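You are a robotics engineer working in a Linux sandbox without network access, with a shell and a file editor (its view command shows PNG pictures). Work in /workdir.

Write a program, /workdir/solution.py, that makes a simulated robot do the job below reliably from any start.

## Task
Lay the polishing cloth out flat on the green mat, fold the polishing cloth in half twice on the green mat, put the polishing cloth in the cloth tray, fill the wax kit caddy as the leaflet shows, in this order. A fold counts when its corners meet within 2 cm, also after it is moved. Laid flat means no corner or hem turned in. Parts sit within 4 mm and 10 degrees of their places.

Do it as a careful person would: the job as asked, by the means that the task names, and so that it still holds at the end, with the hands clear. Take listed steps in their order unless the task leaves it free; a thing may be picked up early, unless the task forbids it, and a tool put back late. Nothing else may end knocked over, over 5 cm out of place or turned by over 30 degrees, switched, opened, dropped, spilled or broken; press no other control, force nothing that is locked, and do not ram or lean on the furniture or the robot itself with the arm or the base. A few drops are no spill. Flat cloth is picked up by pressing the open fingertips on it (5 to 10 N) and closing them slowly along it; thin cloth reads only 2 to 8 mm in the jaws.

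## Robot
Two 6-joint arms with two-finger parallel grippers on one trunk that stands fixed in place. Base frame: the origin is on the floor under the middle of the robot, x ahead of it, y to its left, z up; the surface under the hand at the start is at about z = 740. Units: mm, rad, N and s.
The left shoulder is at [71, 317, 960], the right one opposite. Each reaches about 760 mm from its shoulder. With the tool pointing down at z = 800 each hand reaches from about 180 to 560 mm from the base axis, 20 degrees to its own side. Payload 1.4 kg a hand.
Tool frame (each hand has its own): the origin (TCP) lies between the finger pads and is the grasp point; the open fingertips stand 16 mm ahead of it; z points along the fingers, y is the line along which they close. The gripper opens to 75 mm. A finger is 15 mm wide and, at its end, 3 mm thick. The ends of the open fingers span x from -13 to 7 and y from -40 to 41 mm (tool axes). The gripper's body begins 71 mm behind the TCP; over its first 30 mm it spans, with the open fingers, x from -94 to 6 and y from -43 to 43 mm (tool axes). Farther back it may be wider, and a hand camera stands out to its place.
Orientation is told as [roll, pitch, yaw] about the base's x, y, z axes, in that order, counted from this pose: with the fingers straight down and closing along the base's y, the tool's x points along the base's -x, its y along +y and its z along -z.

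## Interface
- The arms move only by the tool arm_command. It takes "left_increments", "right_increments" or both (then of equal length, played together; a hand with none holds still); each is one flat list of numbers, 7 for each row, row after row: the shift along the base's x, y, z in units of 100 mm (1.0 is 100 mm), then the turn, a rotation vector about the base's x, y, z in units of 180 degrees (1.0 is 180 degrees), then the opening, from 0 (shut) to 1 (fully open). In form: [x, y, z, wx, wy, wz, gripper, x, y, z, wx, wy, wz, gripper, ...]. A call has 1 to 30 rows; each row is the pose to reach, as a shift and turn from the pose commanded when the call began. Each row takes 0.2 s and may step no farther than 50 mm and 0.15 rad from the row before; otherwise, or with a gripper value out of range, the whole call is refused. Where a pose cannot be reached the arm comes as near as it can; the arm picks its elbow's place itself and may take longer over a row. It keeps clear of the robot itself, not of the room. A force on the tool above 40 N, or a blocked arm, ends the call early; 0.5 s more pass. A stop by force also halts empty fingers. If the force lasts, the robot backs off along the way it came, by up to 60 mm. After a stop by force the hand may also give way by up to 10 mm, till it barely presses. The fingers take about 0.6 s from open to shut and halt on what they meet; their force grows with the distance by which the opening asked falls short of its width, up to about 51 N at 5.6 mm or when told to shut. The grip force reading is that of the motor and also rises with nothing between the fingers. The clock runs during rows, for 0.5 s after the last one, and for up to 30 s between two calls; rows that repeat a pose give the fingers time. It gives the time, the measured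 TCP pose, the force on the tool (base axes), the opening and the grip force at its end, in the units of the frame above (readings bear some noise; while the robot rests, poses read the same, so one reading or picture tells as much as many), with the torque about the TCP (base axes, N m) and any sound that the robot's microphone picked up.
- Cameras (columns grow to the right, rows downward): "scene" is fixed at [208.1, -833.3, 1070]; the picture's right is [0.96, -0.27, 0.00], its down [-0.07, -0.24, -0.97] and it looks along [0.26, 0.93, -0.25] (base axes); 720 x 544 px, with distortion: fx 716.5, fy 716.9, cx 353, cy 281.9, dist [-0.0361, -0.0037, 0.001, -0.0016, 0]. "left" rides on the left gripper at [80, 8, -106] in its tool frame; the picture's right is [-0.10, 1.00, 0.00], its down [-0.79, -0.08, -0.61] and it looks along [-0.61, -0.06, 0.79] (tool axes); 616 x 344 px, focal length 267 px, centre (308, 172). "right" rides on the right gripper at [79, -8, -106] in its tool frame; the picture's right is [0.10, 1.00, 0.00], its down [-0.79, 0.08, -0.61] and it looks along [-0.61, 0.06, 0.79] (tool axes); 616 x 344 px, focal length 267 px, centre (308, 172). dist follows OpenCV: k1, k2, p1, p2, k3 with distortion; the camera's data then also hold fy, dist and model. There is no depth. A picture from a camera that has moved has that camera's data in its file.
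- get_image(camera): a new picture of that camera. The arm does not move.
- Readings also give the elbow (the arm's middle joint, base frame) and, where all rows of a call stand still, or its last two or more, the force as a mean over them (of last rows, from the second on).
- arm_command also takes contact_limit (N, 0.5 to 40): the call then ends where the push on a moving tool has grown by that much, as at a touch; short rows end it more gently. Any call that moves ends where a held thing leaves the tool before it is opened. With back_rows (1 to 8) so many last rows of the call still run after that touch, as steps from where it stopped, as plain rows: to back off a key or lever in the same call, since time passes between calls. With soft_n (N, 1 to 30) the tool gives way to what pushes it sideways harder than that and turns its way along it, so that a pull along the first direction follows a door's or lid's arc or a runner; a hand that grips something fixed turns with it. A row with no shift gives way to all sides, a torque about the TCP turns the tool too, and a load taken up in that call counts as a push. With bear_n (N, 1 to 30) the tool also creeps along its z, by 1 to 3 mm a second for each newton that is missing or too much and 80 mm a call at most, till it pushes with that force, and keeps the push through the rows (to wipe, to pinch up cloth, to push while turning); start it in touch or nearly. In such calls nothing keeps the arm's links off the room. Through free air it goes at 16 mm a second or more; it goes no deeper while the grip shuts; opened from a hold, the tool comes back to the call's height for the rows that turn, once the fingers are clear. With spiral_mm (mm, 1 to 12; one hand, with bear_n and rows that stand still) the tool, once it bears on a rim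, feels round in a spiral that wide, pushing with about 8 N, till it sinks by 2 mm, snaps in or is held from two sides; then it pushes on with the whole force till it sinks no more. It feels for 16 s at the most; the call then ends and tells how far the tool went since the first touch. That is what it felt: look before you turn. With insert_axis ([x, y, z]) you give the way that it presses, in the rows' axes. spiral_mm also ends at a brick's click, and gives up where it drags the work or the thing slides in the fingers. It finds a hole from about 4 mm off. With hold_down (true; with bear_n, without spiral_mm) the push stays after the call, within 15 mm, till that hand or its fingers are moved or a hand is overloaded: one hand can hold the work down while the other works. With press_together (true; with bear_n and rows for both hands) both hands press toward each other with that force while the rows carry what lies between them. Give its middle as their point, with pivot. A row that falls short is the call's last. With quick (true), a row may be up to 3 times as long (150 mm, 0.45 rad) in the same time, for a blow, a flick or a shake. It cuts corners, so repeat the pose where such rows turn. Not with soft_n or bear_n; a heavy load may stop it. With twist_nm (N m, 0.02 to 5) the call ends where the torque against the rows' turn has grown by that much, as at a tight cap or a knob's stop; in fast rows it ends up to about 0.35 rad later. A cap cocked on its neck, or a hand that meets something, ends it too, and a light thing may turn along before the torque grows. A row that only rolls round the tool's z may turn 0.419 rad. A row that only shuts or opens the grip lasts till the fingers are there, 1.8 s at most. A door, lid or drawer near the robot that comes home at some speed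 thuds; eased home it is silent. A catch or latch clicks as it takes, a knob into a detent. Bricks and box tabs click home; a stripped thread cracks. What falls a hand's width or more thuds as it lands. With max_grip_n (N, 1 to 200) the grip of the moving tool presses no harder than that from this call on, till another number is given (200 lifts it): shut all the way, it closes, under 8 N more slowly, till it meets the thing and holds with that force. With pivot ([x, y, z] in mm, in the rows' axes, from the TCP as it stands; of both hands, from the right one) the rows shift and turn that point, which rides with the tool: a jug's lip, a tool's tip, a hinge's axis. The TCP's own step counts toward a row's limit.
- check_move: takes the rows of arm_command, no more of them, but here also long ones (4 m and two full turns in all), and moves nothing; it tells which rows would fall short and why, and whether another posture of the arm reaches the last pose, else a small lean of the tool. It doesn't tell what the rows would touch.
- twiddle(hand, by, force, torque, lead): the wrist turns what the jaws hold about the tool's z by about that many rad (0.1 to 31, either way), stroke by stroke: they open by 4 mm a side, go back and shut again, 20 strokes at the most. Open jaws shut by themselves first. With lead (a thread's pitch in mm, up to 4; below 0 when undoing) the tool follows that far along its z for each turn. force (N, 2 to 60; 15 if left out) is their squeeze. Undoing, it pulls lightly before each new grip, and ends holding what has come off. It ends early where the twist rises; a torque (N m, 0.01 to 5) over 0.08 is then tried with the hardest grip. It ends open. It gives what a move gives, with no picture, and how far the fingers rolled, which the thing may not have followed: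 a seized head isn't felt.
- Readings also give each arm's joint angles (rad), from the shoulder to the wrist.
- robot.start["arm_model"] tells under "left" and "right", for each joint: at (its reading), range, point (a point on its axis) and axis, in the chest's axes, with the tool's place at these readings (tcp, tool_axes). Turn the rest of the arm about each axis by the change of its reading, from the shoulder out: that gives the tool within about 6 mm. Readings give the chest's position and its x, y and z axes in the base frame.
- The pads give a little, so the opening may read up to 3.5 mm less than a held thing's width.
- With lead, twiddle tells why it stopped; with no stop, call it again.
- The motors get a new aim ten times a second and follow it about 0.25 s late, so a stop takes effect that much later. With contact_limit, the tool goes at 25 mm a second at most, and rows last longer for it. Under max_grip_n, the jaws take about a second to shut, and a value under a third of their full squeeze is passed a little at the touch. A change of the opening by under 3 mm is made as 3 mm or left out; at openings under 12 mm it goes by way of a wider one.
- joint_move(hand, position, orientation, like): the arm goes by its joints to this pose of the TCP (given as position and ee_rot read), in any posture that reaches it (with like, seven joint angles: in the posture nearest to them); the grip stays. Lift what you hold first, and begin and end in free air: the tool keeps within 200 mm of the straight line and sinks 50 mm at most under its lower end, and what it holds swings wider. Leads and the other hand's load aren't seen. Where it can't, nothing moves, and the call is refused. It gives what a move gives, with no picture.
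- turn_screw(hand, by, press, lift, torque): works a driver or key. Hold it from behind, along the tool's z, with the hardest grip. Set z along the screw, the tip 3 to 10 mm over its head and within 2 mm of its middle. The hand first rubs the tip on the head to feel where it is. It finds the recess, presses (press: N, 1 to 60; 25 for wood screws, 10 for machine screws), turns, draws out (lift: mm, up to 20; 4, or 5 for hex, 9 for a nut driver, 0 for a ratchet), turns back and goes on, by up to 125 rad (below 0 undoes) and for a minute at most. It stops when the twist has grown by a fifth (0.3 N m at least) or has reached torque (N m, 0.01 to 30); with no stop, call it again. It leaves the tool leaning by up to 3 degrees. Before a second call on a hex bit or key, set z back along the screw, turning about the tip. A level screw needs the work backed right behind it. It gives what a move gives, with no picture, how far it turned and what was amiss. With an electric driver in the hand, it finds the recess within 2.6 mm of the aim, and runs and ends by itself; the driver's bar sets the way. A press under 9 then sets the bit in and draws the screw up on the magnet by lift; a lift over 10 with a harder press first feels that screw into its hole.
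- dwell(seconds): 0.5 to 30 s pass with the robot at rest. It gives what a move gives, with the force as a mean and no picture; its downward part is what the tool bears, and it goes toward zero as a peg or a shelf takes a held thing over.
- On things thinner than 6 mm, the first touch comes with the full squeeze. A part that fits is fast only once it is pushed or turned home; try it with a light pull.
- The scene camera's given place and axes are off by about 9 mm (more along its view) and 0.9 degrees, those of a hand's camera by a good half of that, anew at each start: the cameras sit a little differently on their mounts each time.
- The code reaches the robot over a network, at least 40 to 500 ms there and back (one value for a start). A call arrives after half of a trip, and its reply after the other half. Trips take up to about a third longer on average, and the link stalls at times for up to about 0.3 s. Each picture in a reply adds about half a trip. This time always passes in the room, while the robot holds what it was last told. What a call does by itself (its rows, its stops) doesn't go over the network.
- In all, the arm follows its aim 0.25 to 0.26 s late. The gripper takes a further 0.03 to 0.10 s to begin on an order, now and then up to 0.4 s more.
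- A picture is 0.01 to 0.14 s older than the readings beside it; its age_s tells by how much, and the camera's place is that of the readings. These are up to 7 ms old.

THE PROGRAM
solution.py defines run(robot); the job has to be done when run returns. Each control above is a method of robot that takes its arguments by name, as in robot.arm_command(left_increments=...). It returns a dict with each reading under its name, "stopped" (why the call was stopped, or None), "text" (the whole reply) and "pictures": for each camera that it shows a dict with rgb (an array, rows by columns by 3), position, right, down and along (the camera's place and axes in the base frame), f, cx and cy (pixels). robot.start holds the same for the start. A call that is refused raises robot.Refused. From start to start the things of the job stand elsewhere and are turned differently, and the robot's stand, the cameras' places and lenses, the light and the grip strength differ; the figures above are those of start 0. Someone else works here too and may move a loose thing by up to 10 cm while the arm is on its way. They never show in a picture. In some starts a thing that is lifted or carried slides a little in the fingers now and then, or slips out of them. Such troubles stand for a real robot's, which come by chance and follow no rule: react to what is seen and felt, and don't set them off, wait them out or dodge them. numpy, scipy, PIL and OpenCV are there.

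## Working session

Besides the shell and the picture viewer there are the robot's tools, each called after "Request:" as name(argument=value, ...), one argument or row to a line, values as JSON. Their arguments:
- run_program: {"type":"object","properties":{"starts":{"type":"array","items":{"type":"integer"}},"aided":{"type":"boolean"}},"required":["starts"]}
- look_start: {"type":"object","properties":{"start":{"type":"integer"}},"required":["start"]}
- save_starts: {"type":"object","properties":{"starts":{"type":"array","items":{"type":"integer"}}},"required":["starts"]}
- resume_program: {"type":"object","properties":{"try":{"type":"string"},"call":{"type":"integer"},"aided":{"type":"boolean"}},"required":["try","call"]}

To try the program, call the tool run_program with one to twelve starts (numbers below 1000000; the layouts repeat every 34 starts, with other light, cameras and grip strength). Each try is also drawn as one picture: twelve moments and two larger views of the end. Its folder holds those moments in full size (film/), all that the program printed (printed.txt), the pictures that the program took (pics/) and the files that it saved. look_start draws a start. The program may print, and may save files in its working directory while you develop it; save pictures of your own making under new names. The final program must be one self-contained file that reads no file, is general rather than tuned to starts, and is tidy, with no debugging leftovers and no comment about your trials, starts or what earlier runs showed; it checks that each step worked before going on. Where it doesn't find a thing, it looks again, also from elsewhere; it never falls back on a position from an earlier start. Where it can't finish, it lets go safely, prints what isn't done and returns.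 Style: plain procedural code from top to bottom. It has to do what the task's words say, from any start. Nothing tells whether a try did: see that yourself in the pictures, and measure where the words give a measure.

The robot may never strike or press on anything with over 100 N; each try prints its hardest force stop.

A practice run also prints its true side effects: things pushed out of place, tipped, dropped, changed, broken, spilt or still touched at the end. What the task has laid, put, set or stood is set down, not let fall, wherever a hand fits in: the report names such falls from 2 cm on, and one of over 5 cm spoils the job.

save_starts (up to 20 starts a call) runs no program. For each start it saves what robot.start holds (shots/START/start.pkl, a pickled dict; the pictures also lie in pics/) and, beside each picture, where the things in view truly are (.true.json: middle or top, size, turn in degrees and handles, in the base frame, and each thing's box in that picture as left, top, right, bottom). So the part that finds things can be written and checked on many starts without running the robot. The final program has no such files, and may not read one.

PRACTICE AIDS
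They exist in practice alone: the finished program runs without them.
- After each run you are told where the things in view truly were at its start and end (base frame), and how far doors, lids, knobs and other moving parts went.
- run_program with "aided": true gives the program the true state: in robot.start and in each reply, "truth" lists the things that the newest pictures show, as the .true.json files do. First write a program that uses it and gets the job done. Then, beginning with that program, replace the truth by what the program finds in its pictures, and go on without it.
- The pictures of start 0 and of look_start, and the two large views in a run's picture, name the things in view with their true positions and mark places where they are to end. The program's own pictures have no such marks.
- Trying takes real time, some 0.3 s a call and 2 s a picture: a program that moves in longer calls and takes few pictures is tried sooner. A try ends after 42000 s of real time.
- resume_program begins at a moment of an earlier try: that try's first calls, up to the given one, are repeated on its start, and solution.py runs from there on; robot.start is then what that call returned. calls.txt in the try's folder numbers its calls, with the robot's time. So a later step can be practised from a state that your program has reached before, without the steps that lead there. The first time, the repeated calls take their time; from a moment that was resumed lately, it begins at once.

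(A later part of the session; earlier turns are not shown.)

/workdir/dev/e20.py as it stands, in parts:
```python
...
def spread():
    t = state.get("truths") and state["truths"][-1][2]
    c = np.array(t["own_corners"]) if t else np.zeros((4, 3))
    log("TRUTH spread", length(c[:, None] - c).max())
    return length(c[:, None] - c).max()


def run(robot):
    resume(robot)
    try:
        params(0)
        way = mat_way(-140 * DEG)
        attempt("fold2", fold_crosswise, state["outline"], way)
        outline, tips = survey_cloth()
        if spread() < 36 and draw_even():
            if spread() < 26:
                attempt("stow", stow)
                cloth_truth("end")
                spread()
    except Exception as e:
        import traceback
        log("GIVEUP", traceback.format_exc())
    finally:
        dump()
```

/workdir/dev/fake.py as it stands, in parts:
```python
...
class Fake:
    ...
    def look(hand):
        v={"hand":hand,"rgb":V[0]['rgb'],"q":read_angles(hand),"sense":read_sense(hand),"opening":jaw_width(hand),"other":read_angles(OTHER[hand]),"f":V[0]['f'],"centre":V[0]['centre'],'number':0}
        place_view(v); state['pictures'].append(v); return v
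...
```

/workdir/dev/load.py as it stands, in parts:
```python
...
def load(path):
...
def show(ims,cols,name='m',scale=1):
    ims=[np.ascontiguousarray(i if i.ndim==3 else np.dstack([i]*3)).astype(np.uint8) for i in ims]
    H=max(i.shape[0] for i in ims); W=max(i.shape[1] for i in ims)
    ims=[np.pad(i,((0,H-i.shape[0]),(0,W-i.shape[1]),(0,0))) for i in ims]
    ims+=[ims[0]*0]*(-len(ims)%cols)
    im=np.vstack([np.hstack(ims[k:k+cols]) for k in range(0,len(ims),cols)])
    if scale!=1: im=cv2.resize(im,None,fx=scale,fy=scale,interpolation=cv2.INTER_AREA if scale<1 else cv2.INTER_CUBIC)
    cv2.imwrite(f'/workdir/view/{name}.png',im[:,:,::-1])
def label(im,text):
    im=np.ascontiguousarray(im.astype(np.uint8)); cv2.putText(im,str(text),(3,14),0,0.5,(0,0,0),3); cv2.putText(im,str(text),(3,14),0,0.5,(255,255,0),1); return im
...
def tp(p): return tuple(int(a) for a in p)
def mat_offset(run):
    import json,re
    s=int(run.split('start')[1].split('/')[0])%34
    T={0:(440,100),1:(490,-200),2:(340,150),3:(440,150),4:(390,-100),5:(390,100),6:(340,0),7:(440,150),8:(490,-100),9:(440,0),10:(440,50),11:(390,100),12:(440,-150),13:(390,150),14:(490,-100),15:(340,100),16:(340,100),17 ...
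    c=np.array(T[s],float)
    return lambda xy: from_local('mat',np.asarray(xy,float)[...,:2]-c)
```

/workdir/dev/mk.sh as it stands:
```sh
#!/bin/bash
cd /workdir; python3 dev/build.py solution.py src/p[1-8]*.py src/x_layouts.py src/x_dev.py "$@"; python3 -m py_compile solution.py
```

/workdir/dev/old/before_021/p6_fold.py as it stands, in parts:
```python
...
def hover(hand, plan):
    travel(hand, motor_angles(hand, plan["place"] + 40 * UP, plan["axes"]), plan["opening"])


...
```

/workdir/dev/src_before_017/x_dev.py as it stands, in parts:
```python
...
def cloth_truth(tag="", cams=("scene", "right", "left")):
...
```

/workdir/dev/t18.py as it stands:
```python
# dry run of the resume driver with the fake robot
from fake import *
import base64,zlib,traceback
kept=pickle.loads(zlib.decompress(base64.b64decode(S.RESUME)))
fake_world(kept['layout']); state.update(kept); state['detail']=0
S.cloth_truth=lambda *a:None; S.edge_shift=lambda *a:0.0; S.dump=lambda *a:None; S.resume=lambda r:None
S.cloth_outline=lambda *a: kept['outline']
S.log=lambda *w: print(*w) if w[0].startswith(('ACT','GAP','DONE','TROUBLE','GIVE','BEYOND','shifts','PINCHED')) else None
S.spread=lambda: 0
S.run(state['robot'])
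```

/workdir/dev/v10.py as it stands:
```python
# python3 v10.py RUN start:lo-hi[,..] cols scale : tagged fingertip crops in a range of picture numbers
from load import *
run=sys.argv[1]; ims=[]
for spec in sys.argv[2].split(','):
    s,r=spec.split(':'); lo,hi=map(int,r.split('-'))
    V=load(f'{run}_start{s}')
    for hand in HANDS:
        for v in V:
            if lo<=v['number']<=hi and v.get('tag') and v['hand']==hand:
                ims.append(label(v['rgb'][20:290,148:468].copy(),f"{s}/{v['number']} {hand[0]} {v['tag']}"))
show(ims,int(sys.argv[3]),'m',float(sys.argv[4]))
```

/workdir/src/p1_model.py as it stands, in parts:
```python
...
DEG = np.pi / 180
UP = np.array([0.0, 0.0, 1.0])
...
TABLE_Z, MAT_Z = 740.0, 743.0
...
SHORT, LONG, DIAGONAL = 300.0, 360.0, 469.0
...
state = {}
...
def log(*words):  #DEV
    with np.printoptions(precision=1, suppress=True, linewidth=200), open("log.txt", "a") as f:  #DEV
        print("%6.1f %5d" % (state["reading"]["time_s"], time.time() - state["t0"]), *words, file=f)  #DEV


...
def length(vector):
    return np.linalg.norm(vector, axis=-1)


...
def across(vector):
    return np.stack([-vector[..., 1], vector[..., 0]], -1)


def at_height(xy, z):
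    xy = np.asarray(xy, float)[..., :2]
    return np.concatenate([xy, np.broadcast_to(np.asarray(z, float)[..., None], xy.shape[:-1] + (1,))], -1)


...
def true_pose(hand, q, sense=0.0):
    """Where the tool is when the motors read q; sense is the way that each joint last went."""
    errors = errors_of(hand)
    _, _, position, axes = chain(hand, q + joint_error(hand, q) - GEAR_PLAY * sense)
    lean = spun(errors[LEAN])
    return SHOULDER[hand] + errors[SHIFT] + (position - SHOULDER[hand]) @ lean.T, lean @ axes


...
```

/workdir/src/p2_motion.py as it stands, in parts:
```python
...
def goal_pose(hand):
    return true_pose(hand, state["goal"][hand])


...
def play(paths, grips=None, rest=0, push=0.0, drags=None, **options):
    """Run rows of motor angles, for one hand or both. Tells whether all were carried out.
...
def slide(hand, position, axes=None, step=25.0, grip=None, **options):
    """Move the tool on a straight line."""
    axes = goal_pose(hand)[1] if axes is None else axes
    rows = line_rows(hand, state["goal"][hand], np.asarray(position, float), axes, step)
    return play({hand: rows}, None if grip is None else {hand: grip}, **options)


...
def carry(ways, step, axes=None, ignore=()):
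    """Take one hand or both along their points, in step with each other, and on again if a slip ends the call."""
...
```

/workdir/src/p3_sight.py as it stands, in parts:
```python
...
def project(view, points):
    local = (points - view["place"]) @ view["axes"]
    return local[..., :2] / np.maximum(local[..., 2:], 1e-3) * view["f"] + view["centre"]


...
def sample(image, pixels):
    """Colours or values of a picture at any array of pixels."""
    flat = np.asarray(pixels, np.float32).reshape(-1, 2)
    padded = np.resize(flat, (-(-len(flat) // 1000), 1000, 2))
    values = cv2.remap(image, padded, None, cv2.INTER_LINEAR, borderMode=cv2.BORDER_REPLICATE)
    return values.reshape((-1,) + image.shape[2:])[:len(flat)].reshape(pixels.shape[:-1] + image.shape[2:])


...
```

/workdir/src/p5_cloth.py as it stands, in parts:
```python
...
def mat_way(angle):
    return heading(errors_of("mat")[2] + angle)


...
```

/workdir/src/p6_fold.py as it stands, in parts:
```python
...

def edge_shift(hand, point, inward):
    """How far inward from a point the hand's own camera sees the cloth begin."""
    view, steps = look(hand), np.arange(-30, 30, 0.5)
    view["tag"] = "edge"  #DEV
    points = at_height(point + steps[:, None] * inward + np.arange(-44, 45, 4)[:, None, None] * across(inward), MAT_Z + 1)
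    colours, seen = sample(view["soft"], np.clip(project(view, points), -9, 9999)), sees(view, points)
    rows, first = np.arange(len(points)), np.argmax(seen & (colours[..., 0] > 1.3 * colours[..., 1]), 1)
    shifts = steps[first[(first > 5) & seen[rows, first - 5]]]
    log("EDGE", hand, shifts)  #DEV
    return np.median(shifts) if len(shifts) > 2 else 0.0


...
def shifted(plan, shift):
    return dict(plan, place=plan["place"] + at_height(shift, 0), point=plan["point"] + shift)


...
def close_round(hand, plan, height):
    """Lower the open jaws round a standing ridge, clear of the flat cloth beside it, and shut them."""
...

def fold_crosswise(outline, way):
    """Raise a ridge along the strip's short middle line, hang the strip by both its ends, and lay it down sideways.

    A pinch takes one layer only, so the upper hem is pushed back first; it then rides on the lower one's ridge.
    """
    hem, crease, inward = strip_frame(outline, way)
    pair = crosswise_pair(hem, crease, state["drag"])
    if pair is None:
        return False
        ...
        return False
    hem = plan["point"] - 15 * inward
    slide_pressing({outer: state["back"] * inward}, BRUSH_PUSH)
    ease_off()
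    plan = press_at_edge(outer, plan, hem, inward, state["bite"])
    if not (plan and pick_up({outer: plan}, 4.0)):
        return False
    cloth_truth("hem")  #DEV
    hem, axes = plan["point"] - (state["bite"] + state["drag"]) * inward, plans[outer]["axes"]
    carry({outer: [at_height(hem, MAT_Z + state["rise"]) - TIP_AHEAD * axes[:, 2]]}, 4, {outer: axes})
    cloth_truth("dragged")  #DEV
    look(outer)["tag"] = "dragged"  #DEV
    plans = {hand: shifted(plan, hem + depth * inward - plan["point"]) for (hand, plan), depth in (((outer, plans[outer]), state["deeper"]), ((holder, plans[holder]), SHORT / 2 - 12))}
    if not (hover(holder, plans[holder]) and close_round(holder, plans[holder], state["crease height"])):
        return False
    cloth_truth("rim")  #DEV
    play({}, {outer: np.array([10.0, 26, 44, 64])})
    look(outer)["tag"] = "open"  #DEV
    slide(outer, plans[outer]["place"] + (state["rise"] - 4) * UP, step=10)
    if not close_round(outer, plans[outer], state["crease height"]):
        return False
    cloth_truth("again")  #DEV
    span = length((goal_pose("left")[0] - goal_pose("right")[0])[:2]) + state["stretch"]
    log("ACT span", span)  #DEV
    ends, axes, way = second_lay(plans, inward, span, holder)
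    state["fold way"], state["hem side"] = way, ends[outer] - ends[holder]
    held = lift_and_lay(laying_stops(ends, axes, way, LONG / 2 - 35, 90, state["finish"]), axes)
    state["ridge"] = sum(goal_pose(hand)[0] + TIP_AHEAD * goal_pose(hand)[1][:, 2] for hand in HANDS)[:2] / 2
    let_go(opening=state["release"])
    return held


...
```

View /workdir/view/m.png

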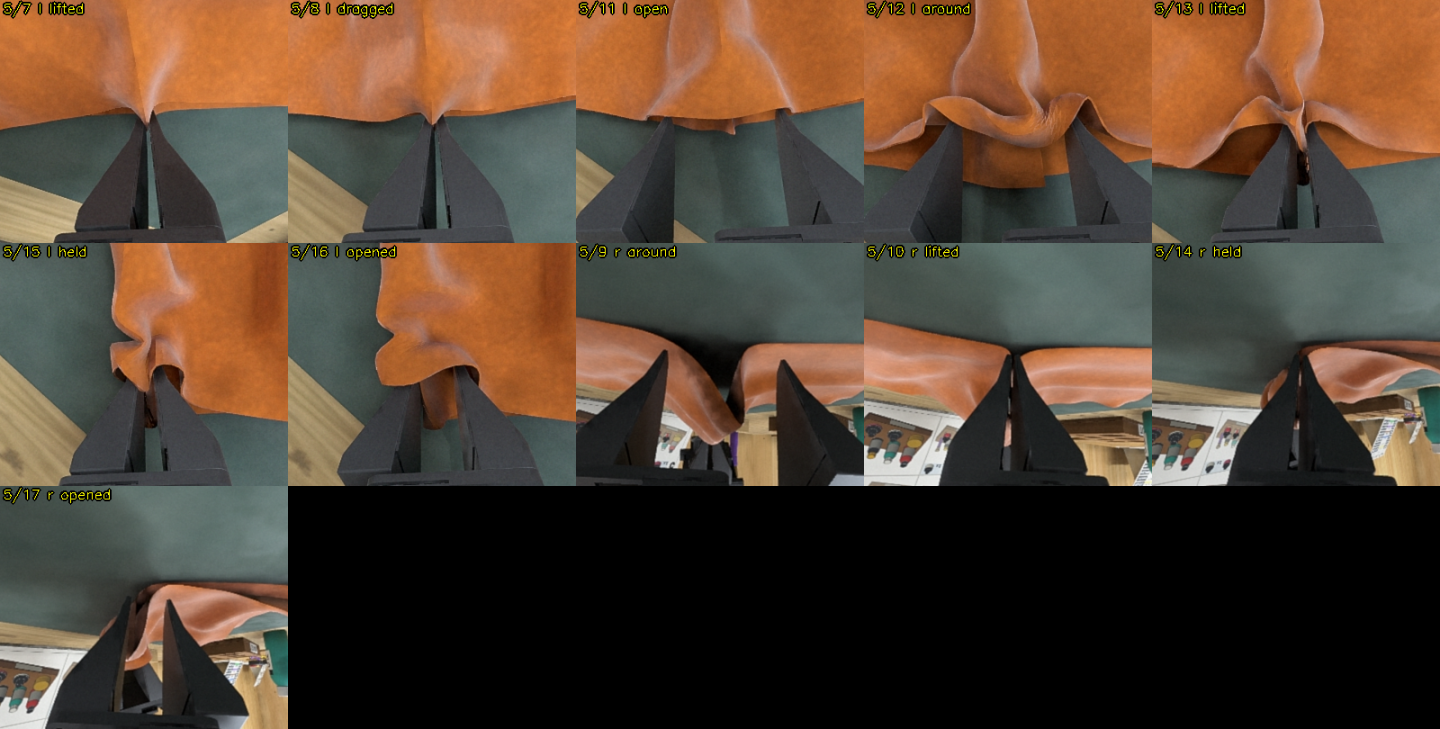

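```bash
cd /workdir/dev; cat v13.py; python3 - <<'E'
from load import *
ims=[]
for run in ('023','024','027','028'):
    d=pickle.load(open(f'../runs/{run}_start5/views.pkl','rb'))
    print(run,[(v['number'],v['hand'][0]) for v in d['views'] if not v.get('tag')], [(n,t) for n,t,_ in d['truths']][-8:])
E
```

```text
# python3 v13.py RUN_startN n1,n2,.. cols : zoom on the packet with true corners
from load import *
p=sys.argv[1]; V=load(p); conv=mat_offset(p); ims=[]
for n in map(int,sys.argv[2].split(',')):
    v=V[n-1]; t=min(state['truths'],key=lambda t:abs(t[0]-n-0.4))[2]; c=np.array(t['own_corners']); P=np.c_[conv(c),c[:,2]]
    px=project(v,P); m=project(v,np.r_[conv(np.array(t['centre'])),750]).astype(int)
    x0,y0=np.clip(m[0]-130,0,356),np.clip(m[1]-110,0,124)
    im=cv2.resize(v['rgb'][y0:y0+220,x0:x0+260],None,fx=2.3,fy=2.3,interpolation=cv2.INTER_CUBIC)
    for j,q in enumerate(px): cv2.circle(im,tp((q-(x0,y0))*2.3),3,[(255,0,255),(0,255,255),(255,255,255),(0,0,255)][j],-1)
    ims.append(label(im,n))
show(ims,int(sys.argv[3]))Traceback (most recent call last):
  File "<stdin>", line 4, in <module>
FileNotFoundError: [Errno 2] No such file or directory: '../runs/023_start5/views.pkl'
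```

```bash
cd /workdir/dev; ls ../runs/023_start5 ../runs/024_start5 | head -20; cat load.py; cat > v14.py <<'E'
# python3 v14.py RUN_startN ... : packet zoom of the untagged pictures after fold 2, with true corners
from load import *
ims=[]
for p in sys.argv[1:]:
    V=load(p); conv=mat_offset(p)
    k=[(n,t) for n,tag,t in state['truths'] if tag=='survey'][-1]
    for v in V[k[0]-2:k[0]]:
        t=k[1]; c=np.array(t['own_corners']); P=np.c_[conv(c),c[:,2]]
        px=project(v,P); m=project(v,np.r_[conv(np.array(t['centre'])),750]).astype(int)
        x0,y0=np.clip(m[0]-130,0,356),np.clip(m[1]-110,0,124)
        im=cv2.resize(v['rgb'][y0:y0+220,x0:x0+260],None,fx=2.0,fy=2.0,interpolation=cv2.INTER_CUBIC)
        for j,q in enumerate(px): cv2.circle(im,tp((q-(x0,y0))*2.0),3,[(255,0,255),(0,255,255),(255,255,255),(0,0,255)][j],-1)
        ims.append(label(im,p))
show(ims,3)
E
python3 v14.py 024_start5 027_start5 028_start5
```

```text
../runs/023_start5:
calls.txt
film
film.png
log.txt
pics
printed.txt
solution.py
views.pkl

../runs/024_start5:
calls.txt
film
film.png
log.txt
pics
printed.txt
solution.py
views.pkl
import sys,os,pickle,glob,time; sys.path.insert(0,'/workdir'); os.chdir('/tmp')
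import solution as S
from solution import *
np.set_printoptions(precision=1,suppress=True,linewidth=200)
def load(path):
    d=pickle.load(open(path if path.startswith('/') else '/workdir/runs/'+path+'/views.pkl','rb'))
    state.clear(); state.update(d); state['pictures']=d['views']; state['t0']=time.time()
    for v in d['views']: v['soft']=cv2.GaussianBlur(v['rgb'].astype(np.float32),(0,0),0.8)+4
    for v in d['views']:
        if 'free' not in v:
            v['free']=free_pixels(v['hand'],v['opening'])
            if 'other' in v:
                px=table_grid((0,0),v['free'].shape[::-1],1)
                v['free'][behind_arm(v['place'],v['place']+rays(v,px),OTHER[v['hand']],v['other'])]=0
    return d['views']
def show(ims,cols,name='m',scale=1):
    ims=[np.ascontiguousarray(i if i.ndim==3 else np.dstack([i]*3)).astype(np.uint8) for i in ims]
    H=max(i.shape[0] for i in ims); W=max(i.shape[1] for i in ims)
    ims=[np.pad(i,((0,H-i.shape[0]),(0,W-i.shape[1]),(0,0))) for i in ims]
    ims+=[ims[0]*0]*(-len(ims)%cols)
    im=np.vstack([np.hstack(ims[k:k+cols]) for k in range(0,len(ims),cols)])
    if scale!=1: im=cv2.resize(im,None,fx=scale,fy=scale,interpolation=cv2.INTER_AREA if scale<1 else cv2.INTER_CUBIC)
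    cv2.imwrite(f'/workdir/view/{name}.png',im[:,:,::-1])
def label(im,text):
    im=np.ascontiguousarray(im.astype(np.uint8)); cv2.putText(im,str(text),(3,14),0,0.5,(0,0,0),3); cv2.putText(im,str(text),(3,14),0,0.5,(255,255,0),1); return im
def ortho(vs,cell=1.0,half=(230,280),z=MAT_Z+2):
    vs=vs if isinstance(vs,list) else [vs]
    m=errors_of('mat')
    x,y=np.meshgrid(np.arange(half[0],-half[0],-cell),np.arange(half[1],-half[1],-cell),indexing='ij')
    P=at_height(np.stack([x+m[0],y+m[1]],-1),z)
    im=np.zeros(x.shape+(3,),np.uint8)
    for v in vs[::-1]:
        ok=sees(v,P); im[ok]=sample(v['rgb'],np.clip(project(v,P),-9,9999))[ok]
    def pix(xy): 
        xy=np.asarray(xy)[...,:2]; return np.stack([(half[1]-(xy[...,1]-m[1]))/cell,(half[0]-(xy[...,0]-m[0]))/cell],-1).round().astype(np.int32)
    return im,pix
def tp(p): return tuple(int(a) for a in p)
def mat_offset(run):
    import json,re
    s=int(run.split('start')[1].split('/')[0])%34
    T={0:(440,100),1:(490,-200),2:(340,150),3:(440,150),4:(390,-100),5:(390,100),6:(340,0),7:(440,150),8:(490,-100),9:(440,0),10:(440,50),11:(390,100),12:(440,-150),13:(390,150),14:(490,-100),15:(340,100),16:(340,100),17:(440,0),18:(390,0),19:(440,100),20:(490,-100),21:(490,-100),22:(440,250),23:(390,0),24:(440,150),25:(440,150),26:(440,-50),27:(490,0),28:(440,-150),29:(490,-100),30:(490,-100),31:(390,0),32:(390,-100),33:(390,-100)}
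    c=np.array(T[s],float)
    return lambda xy: from_local('mat',np.asarray(xy,float)[...,:2]-c)
```

View /workdir/view/m.png

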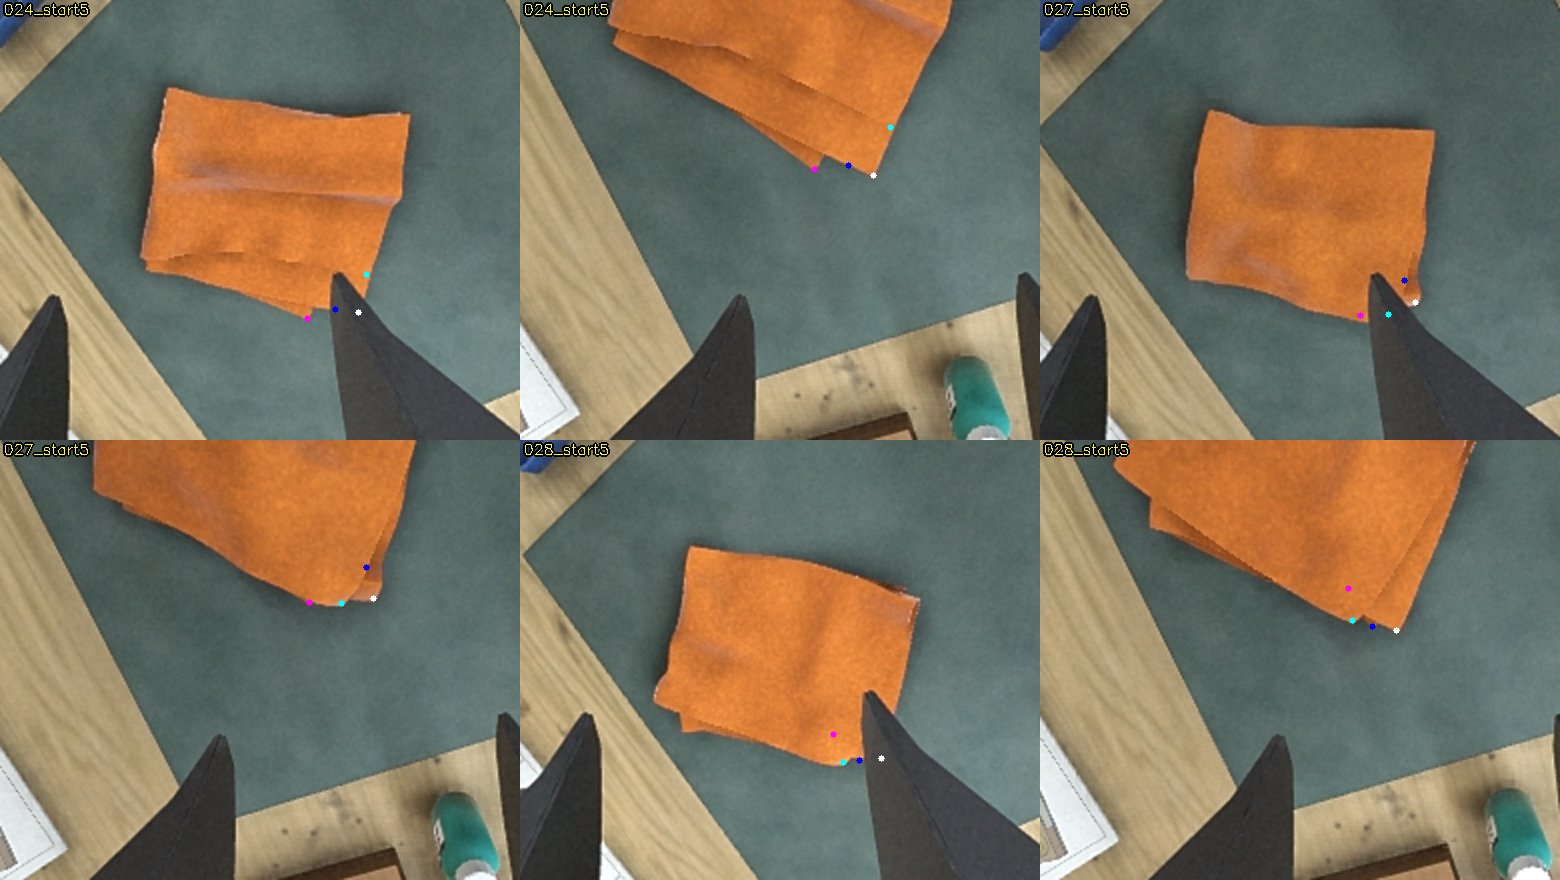

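```bash
cd /workdir/dev; sed -n '/^def cloth_mask/,/^def /p;/^def sees/,/^def /p;/^def look(/,/^def /p' ../src/p3_sight.py; cat > t19.py <<'E'
from load import *
ims=[]
for p in ['023_start5','024_start5','026_start5','027_start5','028_start5']:
    V=load(p)
    for v in V:
        if v['hand']=='right' and v.get('tag') in('around','pinch') and len([u for u in ims])<10:
            inward=mat_way(-140*DEG)
            tip=v['tool'][0]+16*v['tool'][1][:,2] if 'tool' in v else None
            if tip is None:
                q=v['q'] if 'q' in v else None
                print(v.keys()); raise SystemExit
            s,z=np.meshgrid(np.arange(-50,50,.33),np.arange(80,-10,-.33))
            P=at_height(tip[:2]+10*inward+s[...,None]*across(inward),MAT_Z+z)
            im=sample(v['rgb'],np.clip(project(v,P),-9,9999)).astype(np.uint8)
            im[::30,:8]=255
            ims.append(label(im,f"{p[:3]} {v['number']} tip {tip[2]-MAT_Z:.0f} cam {v['place'][2]-MAT_Z:.0f}"))
            break
show(ims,5)
E
python3 t19.py
```

```text
def sees(view, points):
    """Whether points fall on the free part of a picture."""
    pixels = project(view, points)
    inside = np.all((pixels > 2) & (pixels < np.array(view["free"].shape[::-1]) - 3), -1)
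    return inside & (sample(view["free"], np.clip(pixels, -9, 9999)) > 0)


def behind_arm(place, points, hand, q):
def look(hand):
    """A new picture with the best known pose of its camera."""
    picture = state["robot"].get_image(camera=hand)["pictures"][hand]
    place, turned = state["mount"][hand]
    axes = given_axes(picture) @ turned.T
    q = solve_chain(hand, picture["position"] - axes @ place, axes)
    view = {"hand": hand, "rgb": picture["rgb"], "q": read_angles(hand) if np.isnan(q).any() else q,
            "sense": read_sense(hand), "opening": jaw_width(hand), "other": read_angles(OTHER[hand]), "f": picture["f"],
            "centre": np.array([picture["cx"], picture["cy"]])}
    place_view(view)
    state["pictures"].append(view)  #DEV
    view["number"] = len(state["pictures"])  #DEV
    for old in state["pictures"][-24:-20]:  #DEV
        old.pop("soft", 0), old.pop("free", 0)  #DEV
    log("  picture", view["number"], hand)  #DEV
    return view


def place_view(view):
def cloth_mask(soft):
    red, green, blue = np.moveaxis(soft, -1, 0)
    return (red > green * 1.42) & (green > blue * 0.95) & (red > 60) & (red < green * 3.2)


def calibrate():
dict_keys(['hand', 'rgb', 'q', 'sense', 'opening', 'other', 'f', 'centre', 'place', 'axes', 'free', 'number', 'tag', 'soft'])
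```

```bash
cd /workdir/dev; sed -n '/^def place_view/,/^def /p' ../src/p3_sight.py; sed -n '/^def true_pose/,/^def /p;/^def tool_pose/,/^def /p' ../src/p1_model.py; python3 - <<'E'
s=open('t19.py').read()
a=s.index("            tip=v['tool']"); b=s.index("            s,z=")
s=s[:a]+"            pos,ax=true_pose('right',v['q']); tip=pos+16*ax[:,2]\n"+s[b:]
open('t19.py','w').write(s)
E
python3 t19.py
```

```text
def place_view(view):
    view["place"], view["axes"] = camera_pose(view["hand"], *true_pose(view["hand"], view["q"], view["sense"]))
    view["free"] = free_pixels(view["hand"], view["opening"])
    pixels = table_grid((0, 0), view["free"].shape[::-1], 1)
    view["free"][behind_arm(view["place"], view["place"] + rays(view, pixels), OTHER[view["hand"]], view["other"])] = 0
    view["soft"] = cv2.GaussianBlur(view["rgb"].astype(np.float32), (0, 0), 0.8) + 4


def camera_slopes(view, target):
def true_pose(hand, q, sense=0.0):
    """Where the tool is when the motors read q; sense is the way that each joint last went."""
    errors = errors_of(hand)
    _, _, position, axes = chain(hand, q + joint_error(hand, q) - GEAR_PLAY * sense)
    lean = spun(errors[LEAN])
    return SHOULDER[hand] + errors[SHIFT] + (position - SHOULDER[hand]) @ lean.T, lean @ axes


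def motor_angles(hand, position, axes):
def tool_pose(hand):
    return true_pose(hand, read_angles(hand), read_sense(hand))


def jaw_width(hand):
```

View /workdir/view/m.png

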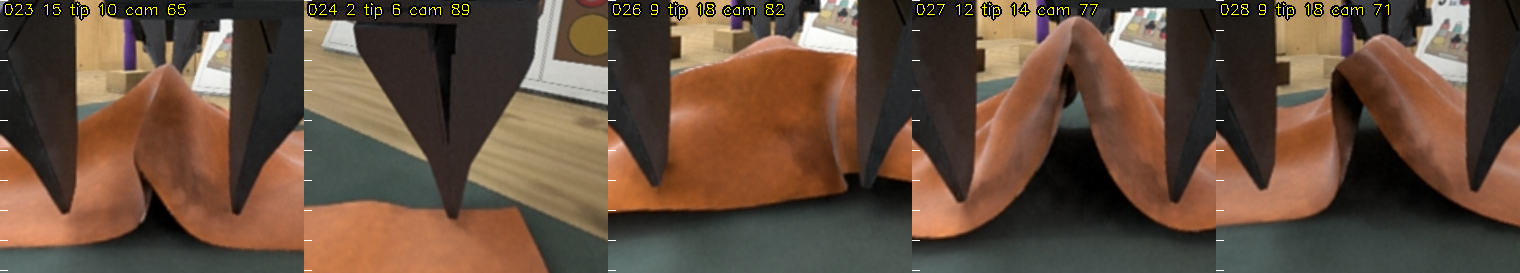

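```bash
cd /workdir; python3 - <<'E'
import re
p='src/p6_fold.py'
s=open(p).read()
a=s.index('''    hem, axes = plan["point"] - (state["bite"] + state["drag"]) * inward'''); b=s.index('''    span = length((goal_pose("left")[0] - goal_pose("right")[0])[:2]) + state["stretch"]''')
s=s[:a]+'''    plan = shifted(dict(plans[outer], opening=state["narrow"]), plan["point"] + (state["deeper"] - state["bite"]) * inward - plans[outer]["point"])
    play({}, {outer: np.array([10.0, 20, plan["opening"]])})
    slide(outer, goal_pose(outer)[0] + 24 * UP, step=12)
    slide(outer, plan["place"] + 28 * UP - 12 * at_height(plan["axes"][:2, 2], 0), plan["axes"], 14)
    if not close_round(outer, plan, state["regrip height"]):
        return False
    cloth_truth("again")  #DEV
    carry({outer: [plan["place"] + at_height(-state["drag"] * inward, state["rise"])]}, 5)
    cloth_truth("dragged")  #DEV
    look(outer)["tag"] = "dragged"  #DEV
    crease = plan["point"] + (SHORT / 2 - state["deeper"] - state["drag"]) * inward
    plan = shifted(dict(plans[holder], opening=50.0), crease - 12 * inward - plans[holder]["point"])
    if not hover(holder, plan):
        return False
    apex = ridge_end(holder, crease, -inward)
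    if not close_round(holder, shifted(plan, apex[:2] - crease), max(apex[2] - MAT_Z - 14, 6)):
        return False
    cloth_truth("rim")  #DEV
'''+s[b:]
s=s.replace('''def fold_crosswise(outline, way):''','''def ridge_end(hand, edge, inward):
    """The top of the arch that a standing ridge makes in an edge of the cloth, as a hand sees it from outside."""
    edge = edge + edge_shift(hand, edge, inward) * inward
    view = look(hand)
    view["tag"] = "arch"  #DEV
    aside, heights = np.arange(-20, 20.1, 0.5), np.arange(3, 70, 0.5)
    points = at_height(edge + np.tile(aside[:, None, None], (1, len(heights), 1)) * across(inward), MAT_Z + heights)
    red, green, _ = np.moveaxis(sample(view["soft"], np.clip(project(view, points), -9, 9999)), -1, 0)
    cloth = (red > 1.25 * green) & (red > 35)
    arch = np.where(cloth.any(1), np.argmax(cloth, 1), 0)
    top = np.nonzero(arch >= arch.max() - 8)[0]
    log("ACT arch", aside[top].mean(), heights[arch.max()])  #DEV
    return at_height(edge + aside[top].mean() * across(inward), MAT_Z + heights[arch.max()])


def fold_crosswise(outline, way):''')
open(p,'w').write(s)
p='dev/e20.py'
s=open(p).read()
s=re.sub(r'state.update\(\{"topple".*?\}\)\n', '''state.update({"topple": 0, "back": 13, "bite": 6.0, "lean": -0.05, "drag": 16.0, "rise": 24.0, "stretch": 2.0, "release": 20.0, "stow height": 10.0, "stow lift": 80, "smooth": 20.0,
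                  "deeper": 27.0, "narrow": 34.0, "regrip height": 7.0, "finish": ((75, 32), (48, 12), (0, 9))})\n''', s, flags=re.S)
s=s.replace('spread() < 36','spread() < 40').replace('spread() < 26','spread() < 28')
open(p,'w').write(s)
E
sed -i 's/LONG \/ 2 - 35, 90/LONG \/ 2 - 22, 90/' src/p6_fold.py
cd dev; sed -i 's/^S.spread=lambda: 0/S.spread=lambda: 0; S.ridge_end=lambda h,e,i: at_height(e,MAT_Z+25)/' t18.py; ./mk.sh src/x_resume.py dev/e20.py; W=2 python3 t18.py 2>&1 | tail -22 | cut -c1-300
cat > t19.py <<'E'
from load import *
for p in ['023_start5','026_start5','027_start5','028_start5']:
    V=load(p)
    for v in V:
        if v['hand']=='right' and v.get('tag') in('around','pinch'):
            inward=mat_way(-140*DEG); pos,ax=true_pose('right',v['q']); tip=pos+16*ax[:,2]
            S.look=lambda h: v; S.log=lambda *w: print(*w) if w[0].startswith('ACT') else None
            e=tip[:2]+10*inward; print(p, (ridge_end('right',e,-inward)[:2]-e)@inward)
            break
E
python3 t19.py
```

```text
ACT fold2 left 1.0536034717380534 [('l', 0, 39, -32, 'camera in 0.8 lean in -0.5'), ('r', 0, 39, 36, 'camera in 0.8 lean in 0.6'), ('f', 0, 39, 4, 'camera in 1.0 lean in 0.1')]
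PINCHED [('left', 2.0, 0, 39, 4)]
PINCHED [('left', 2.0, 0, 39, -32)]
PINCHED [('right', 2.0, 0, 39, 36)]
ACT span 121.83629389518237
ACT lay2 0.36682569306935814 [ 60.1 -60.1] -45.55833457768835
shifts [0.0, 0.0, 0.0, 0.0, 0.0, 0.0, 0.0]
GAP 19
GAP 17
GAP 23
DONE fold2 True
ACT even 24.0 [-0.2  0.8 -0.6]
PINCHED [('right', 2.0, 0, 44, 24)]
PINCHED [('right', 2.0, 0, 44, 24)]
DONE stow True
ACT arch -1.75 18.5
023_start5 4.24999999999998
ACT arch 0.0 5.0
026_start5 -17.999999999999993
ACT arch -1.75 56.5
027_start5 -5.5000000000000036
ACT arch 3.5 46.5
028_start5 -13.499999999999995
```

```bash
cd /workdir; python3 - <<'E'
p='src/p6_fold.py'
s=open(p).read()
s=s.replace('def edge_shift(hand, point, inward):','def edge_shift(hand, point, inward, aside=np.arange(-44, 45, 4)):')
s=s.replace('np.arange(-44, 45, 4)[:, None, None] * across(inward), MAT_Z + 1)','aside[:, None, None] * across(inward), MAT_Z + 1)')
s=s.replace('edge = edge + edge_shift(hand, edge, inward) * inward\n','edge = edge + edge_shift(hand, edge, inward, np.r_[-75:-44:5, 45:76:5]) * inward\n')
open(p,'w').write(s)
E
cd dev; ./mk.sh src/x_resume.py dev/e20.py; python3 t19.py
```

```text
ACT arch -1.75 19.5
023_start5 6.7499999999999964
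ACT arch -6.75 8.0
026_start5 -12.750000000000005
ACT arch -2.0 57.0
027_start5 -2.7500000000000058
ACT arch 2.75 47.5
028_start5 -7.50000000000001
```

Request:
resume_program(
  try="022_start5",
  call=249,
  aided=true,
)

```text
start 5: the program ran to its end; ended at 555 s after 101 calls; force stops 0; side effects: none; picture: runs/029_start5/film.png
truly, at the start (base frame, mm): polishing cloth middle [392.0, 108.0, 764.0], its own corners [[403.0, 176.0, 746.0], [485.0, 132.0, 750.0], [333.0, 54.0, 744.0], [378.0, 186.0, 746.0]], 26% lying open; green mat top [390.0, 100.0, 743.0], turned -90.0 degrees; tray top [390.0, -255.0, 744.0], turned -90.0 degrees; wax kit caddy middle [490.0, 491.0, 755.0], turned -90.0 degrees; polish bottle middle [371.0, 427.0, 797.0], turned -96.0 degrees; glass rinse bottle middle [369.0, 361.0, 795.0], turned 114.0 degrees; tire gel bottle middle [314.0, 484.0, 790.0], turned -84.0 degrees; detailing brush middle [652.0, 375.0, 806.0], turned -98.0 degrees; car wax tin middle [276.0, 388.0, 763.0], turned 148.0 degrees; buffing pad middle [371.0, 590.0, 767.0], turned 158.0 degrees; waxing pad middle [286.0, 560.0, 767.0], turned -135.0 degrees; cloth tray middle [390.0, -255.0, 754.0], turned -90.0 degrees
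truly, at the end (base frame, mm): polishing cloth middle [407.0, -244.0, 748.0], its own corners [[492.0, -184.0, 745.0], [488.0, -182.0, 751.0], [496.0, -176.0, 749.0], [494.0, -178.0, 747.0]], 27% lying open; green mat top [390.0, 100.0, 743.0], turned -90.0 degrees; tray top [390.0, -255.0, 744.0], turned -90.0 degrees; wax kit caddy middle [490.0, 491.0, 755.0], turned -90.0 degrees; polish bottle middle [371.0, 427.0, 797.0], turned -96.0 degrees; glass rinse bottle middle [369.0, 361.0, 795.0], turned 114.0 degrees; tire gel bottle middle [314.0, 484.0, 790.0], turned -84.0 degrees; detailing brush middle [652.0, 375.0, 806.0], turned -98.0 degrees; car wax tin middle [276.0, 388.0, 763.0], turned 148.0 degrees; buffing pad middle [371.0, 590.0, 767.0], turned 158.0 degrees; waxing pad middle [286.0, 560.0, 767.0], turned -135.0 degrees; cloth tray middle [390.0, -255.0, 754.0], turned -90.0 degrees
```

```bash
cd /workdir; r=$(ls -d runs/*_start5 | tail -1); echo $r; grep -E "TRUTH|BITE|PINCHED|ACT|DONE|TROUBLE|GIVEUP|STOP|TEXT" $r/log.txt | cut -c1-200; cd dev; python3 v10.py 029 5:7-40 5 0.9
```

```text
runs/029_start5
 425.4     7 ACT fold2 left 1.0536034717380534 [('l', 0, 39, -32, 'camera in 0.8 lean in -0.5'), ('r', 0, 39, 36, 'camera in 0.8 lean in 0.6'), ('f', 0, 39, 4, 'camera in 1.0 lean in 0.1')]
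 434.9    40 BITE left 13.249244933354303 aside -1.6080568091972747
 443.2    92 BITE left 6.632877206363219 aside -3.3950171028456797
 448.7   136 PINCHED [('left', 2.4, 0, 39, 4)]
 448.7   138 TRUTH hem [[167, -97, 8], [-33, 145, 3], [-32, 153, 1], [166, -92, 1]] open 0.49 top 27.0 sides [314.   8. 315.   9.] diag [320. 309.]
 461.7   201 PINCHED [('left', 4.2, 0, 39, -32)]
 461.7   204 TRUTH again [[165, -90, 7], [-33, 145, 3], [-31, 153, 1], [165, -89, 1]] open 0.49 top 25.0 sides [307.   8. 311.   6.] diag [312. 307.]
 463.6   220 TRUTH dragged [[166, -92, 9], [-31, 145, 3], [-31, 152, 1], [165, -89, 1]] open 0.46 top 43.0 sides [308.   7. 311.   9.] diag [314. 305.]
 468.1   256 ACT arch 1.25 28.5
 481.3   350 PINCHED [('right', 3.6, 0, 39, 36)]
 481.3   353 TRUTH rim [[164, -92, 8], [-31, 145, 3], [-31, 152, 1], [165, -90, 1]] open 0.46 top 43.0 sides [307.   7. 311.   7.] diag [312. 306.]
 481.3   353 ACT span 118.09257864650839
 481.3   357 ACT lay2 0.4347269310283616 [ 60.1 -60.1] -45.55833457768835
 487.7   399 TRUTH hanging [[-68, 158, 34], [-88, 169, 38], [-73, 174, 26], [-75, 170, 30]] open 0.07 top 211.0 sides [23. 20.  6. 14.] diag [19. 15.]
 495.3   461 TRUTH held [[4, 97, 1], [-16, 102, 6], [-7, 110, 4], [-5, 104, 3]] open 0.24 top 36.0 sides [21. 12.  6. 12.] diag [17. 12.]
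 500.5   507 DONE fold2 True
 508.6   532 TRUTH survey [[7, 96, 1], [-6, 101, 7], [-5, 110, 4], [-2, 104, 3]] open 0.27 top 21.0 sides [15. 10.  7. 12.] diag [19.  6.]
 508.6   532 TRUTH spread 18.681541692269406
 511.3   537 ACT even 24.0 [-0.2  0.8 -0.6]
 524.6   597 PINCHED [('right', 3.3, 0, 44, 24)]
 524.6   600 TRUTH taken [[7, 96, 1], [-5, 100, 7], [-4, 109, 4], [-2, 103, 3]] open 0.26 top 29.0 sides [14. 10.  6. 12.] diag [17.  6.]
 530.9   650 TRUTH drawn [[21, 87, 1], [15, 84, 7], [17, 94, 4], [17, 91, 3]] open 0.27 top 22.0 sides [ 9. 11.  3.  6.] diag [9. 8.]
 535.0   670 TRUTH clear [[21, 87, 1], [15, 84, 7], [17, 95, 4], [17, 91, 3]] open 0.27 top 16.0 sides [ 9. 12.  4.  6.] diag [9. 8.]
 535.0   670 TRUTH spread 11.575836902790225
 543.3   712 PINCHED [('right', 3.0, 0, 44, 24)]
 543.3   716 TRUTH taken [[21, 87, 1], [15, 84, 7], [17, 95, 4], [17, 91, 3]] open 0.27 top 16.0 sides [ 9. 12.  4.  6.] diag [9. 8.]
 546.6   747 TRUTH lifted [[110, -47, 1], [104, -45, 7], [110, -38, 4], [109, -41, 3]] open 0.23 top 83.0 sides [ 9. 10.  3.  6.] diag [9. 8.]
 551.6   793 TRUTH held [[102, -284, 2], [98, -282, 8], [106, -277, 6], [103, -278, 4]] open 0.26 top 20.0 sides [ 7. 10.  4.  6.] diag [9. 8.]
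 554.9   817 DONE stow True
 554.9   819 TRUTH end [[102, -284, 2], [98, -282, 8], [106, -276, 6], [104, -278, 4]] open 0.27 top 19.0 sides [ 7. 10.  3.  7.] diag [10.  8.]
 554.9   819 TRUTH spread 10.198039027185569
```

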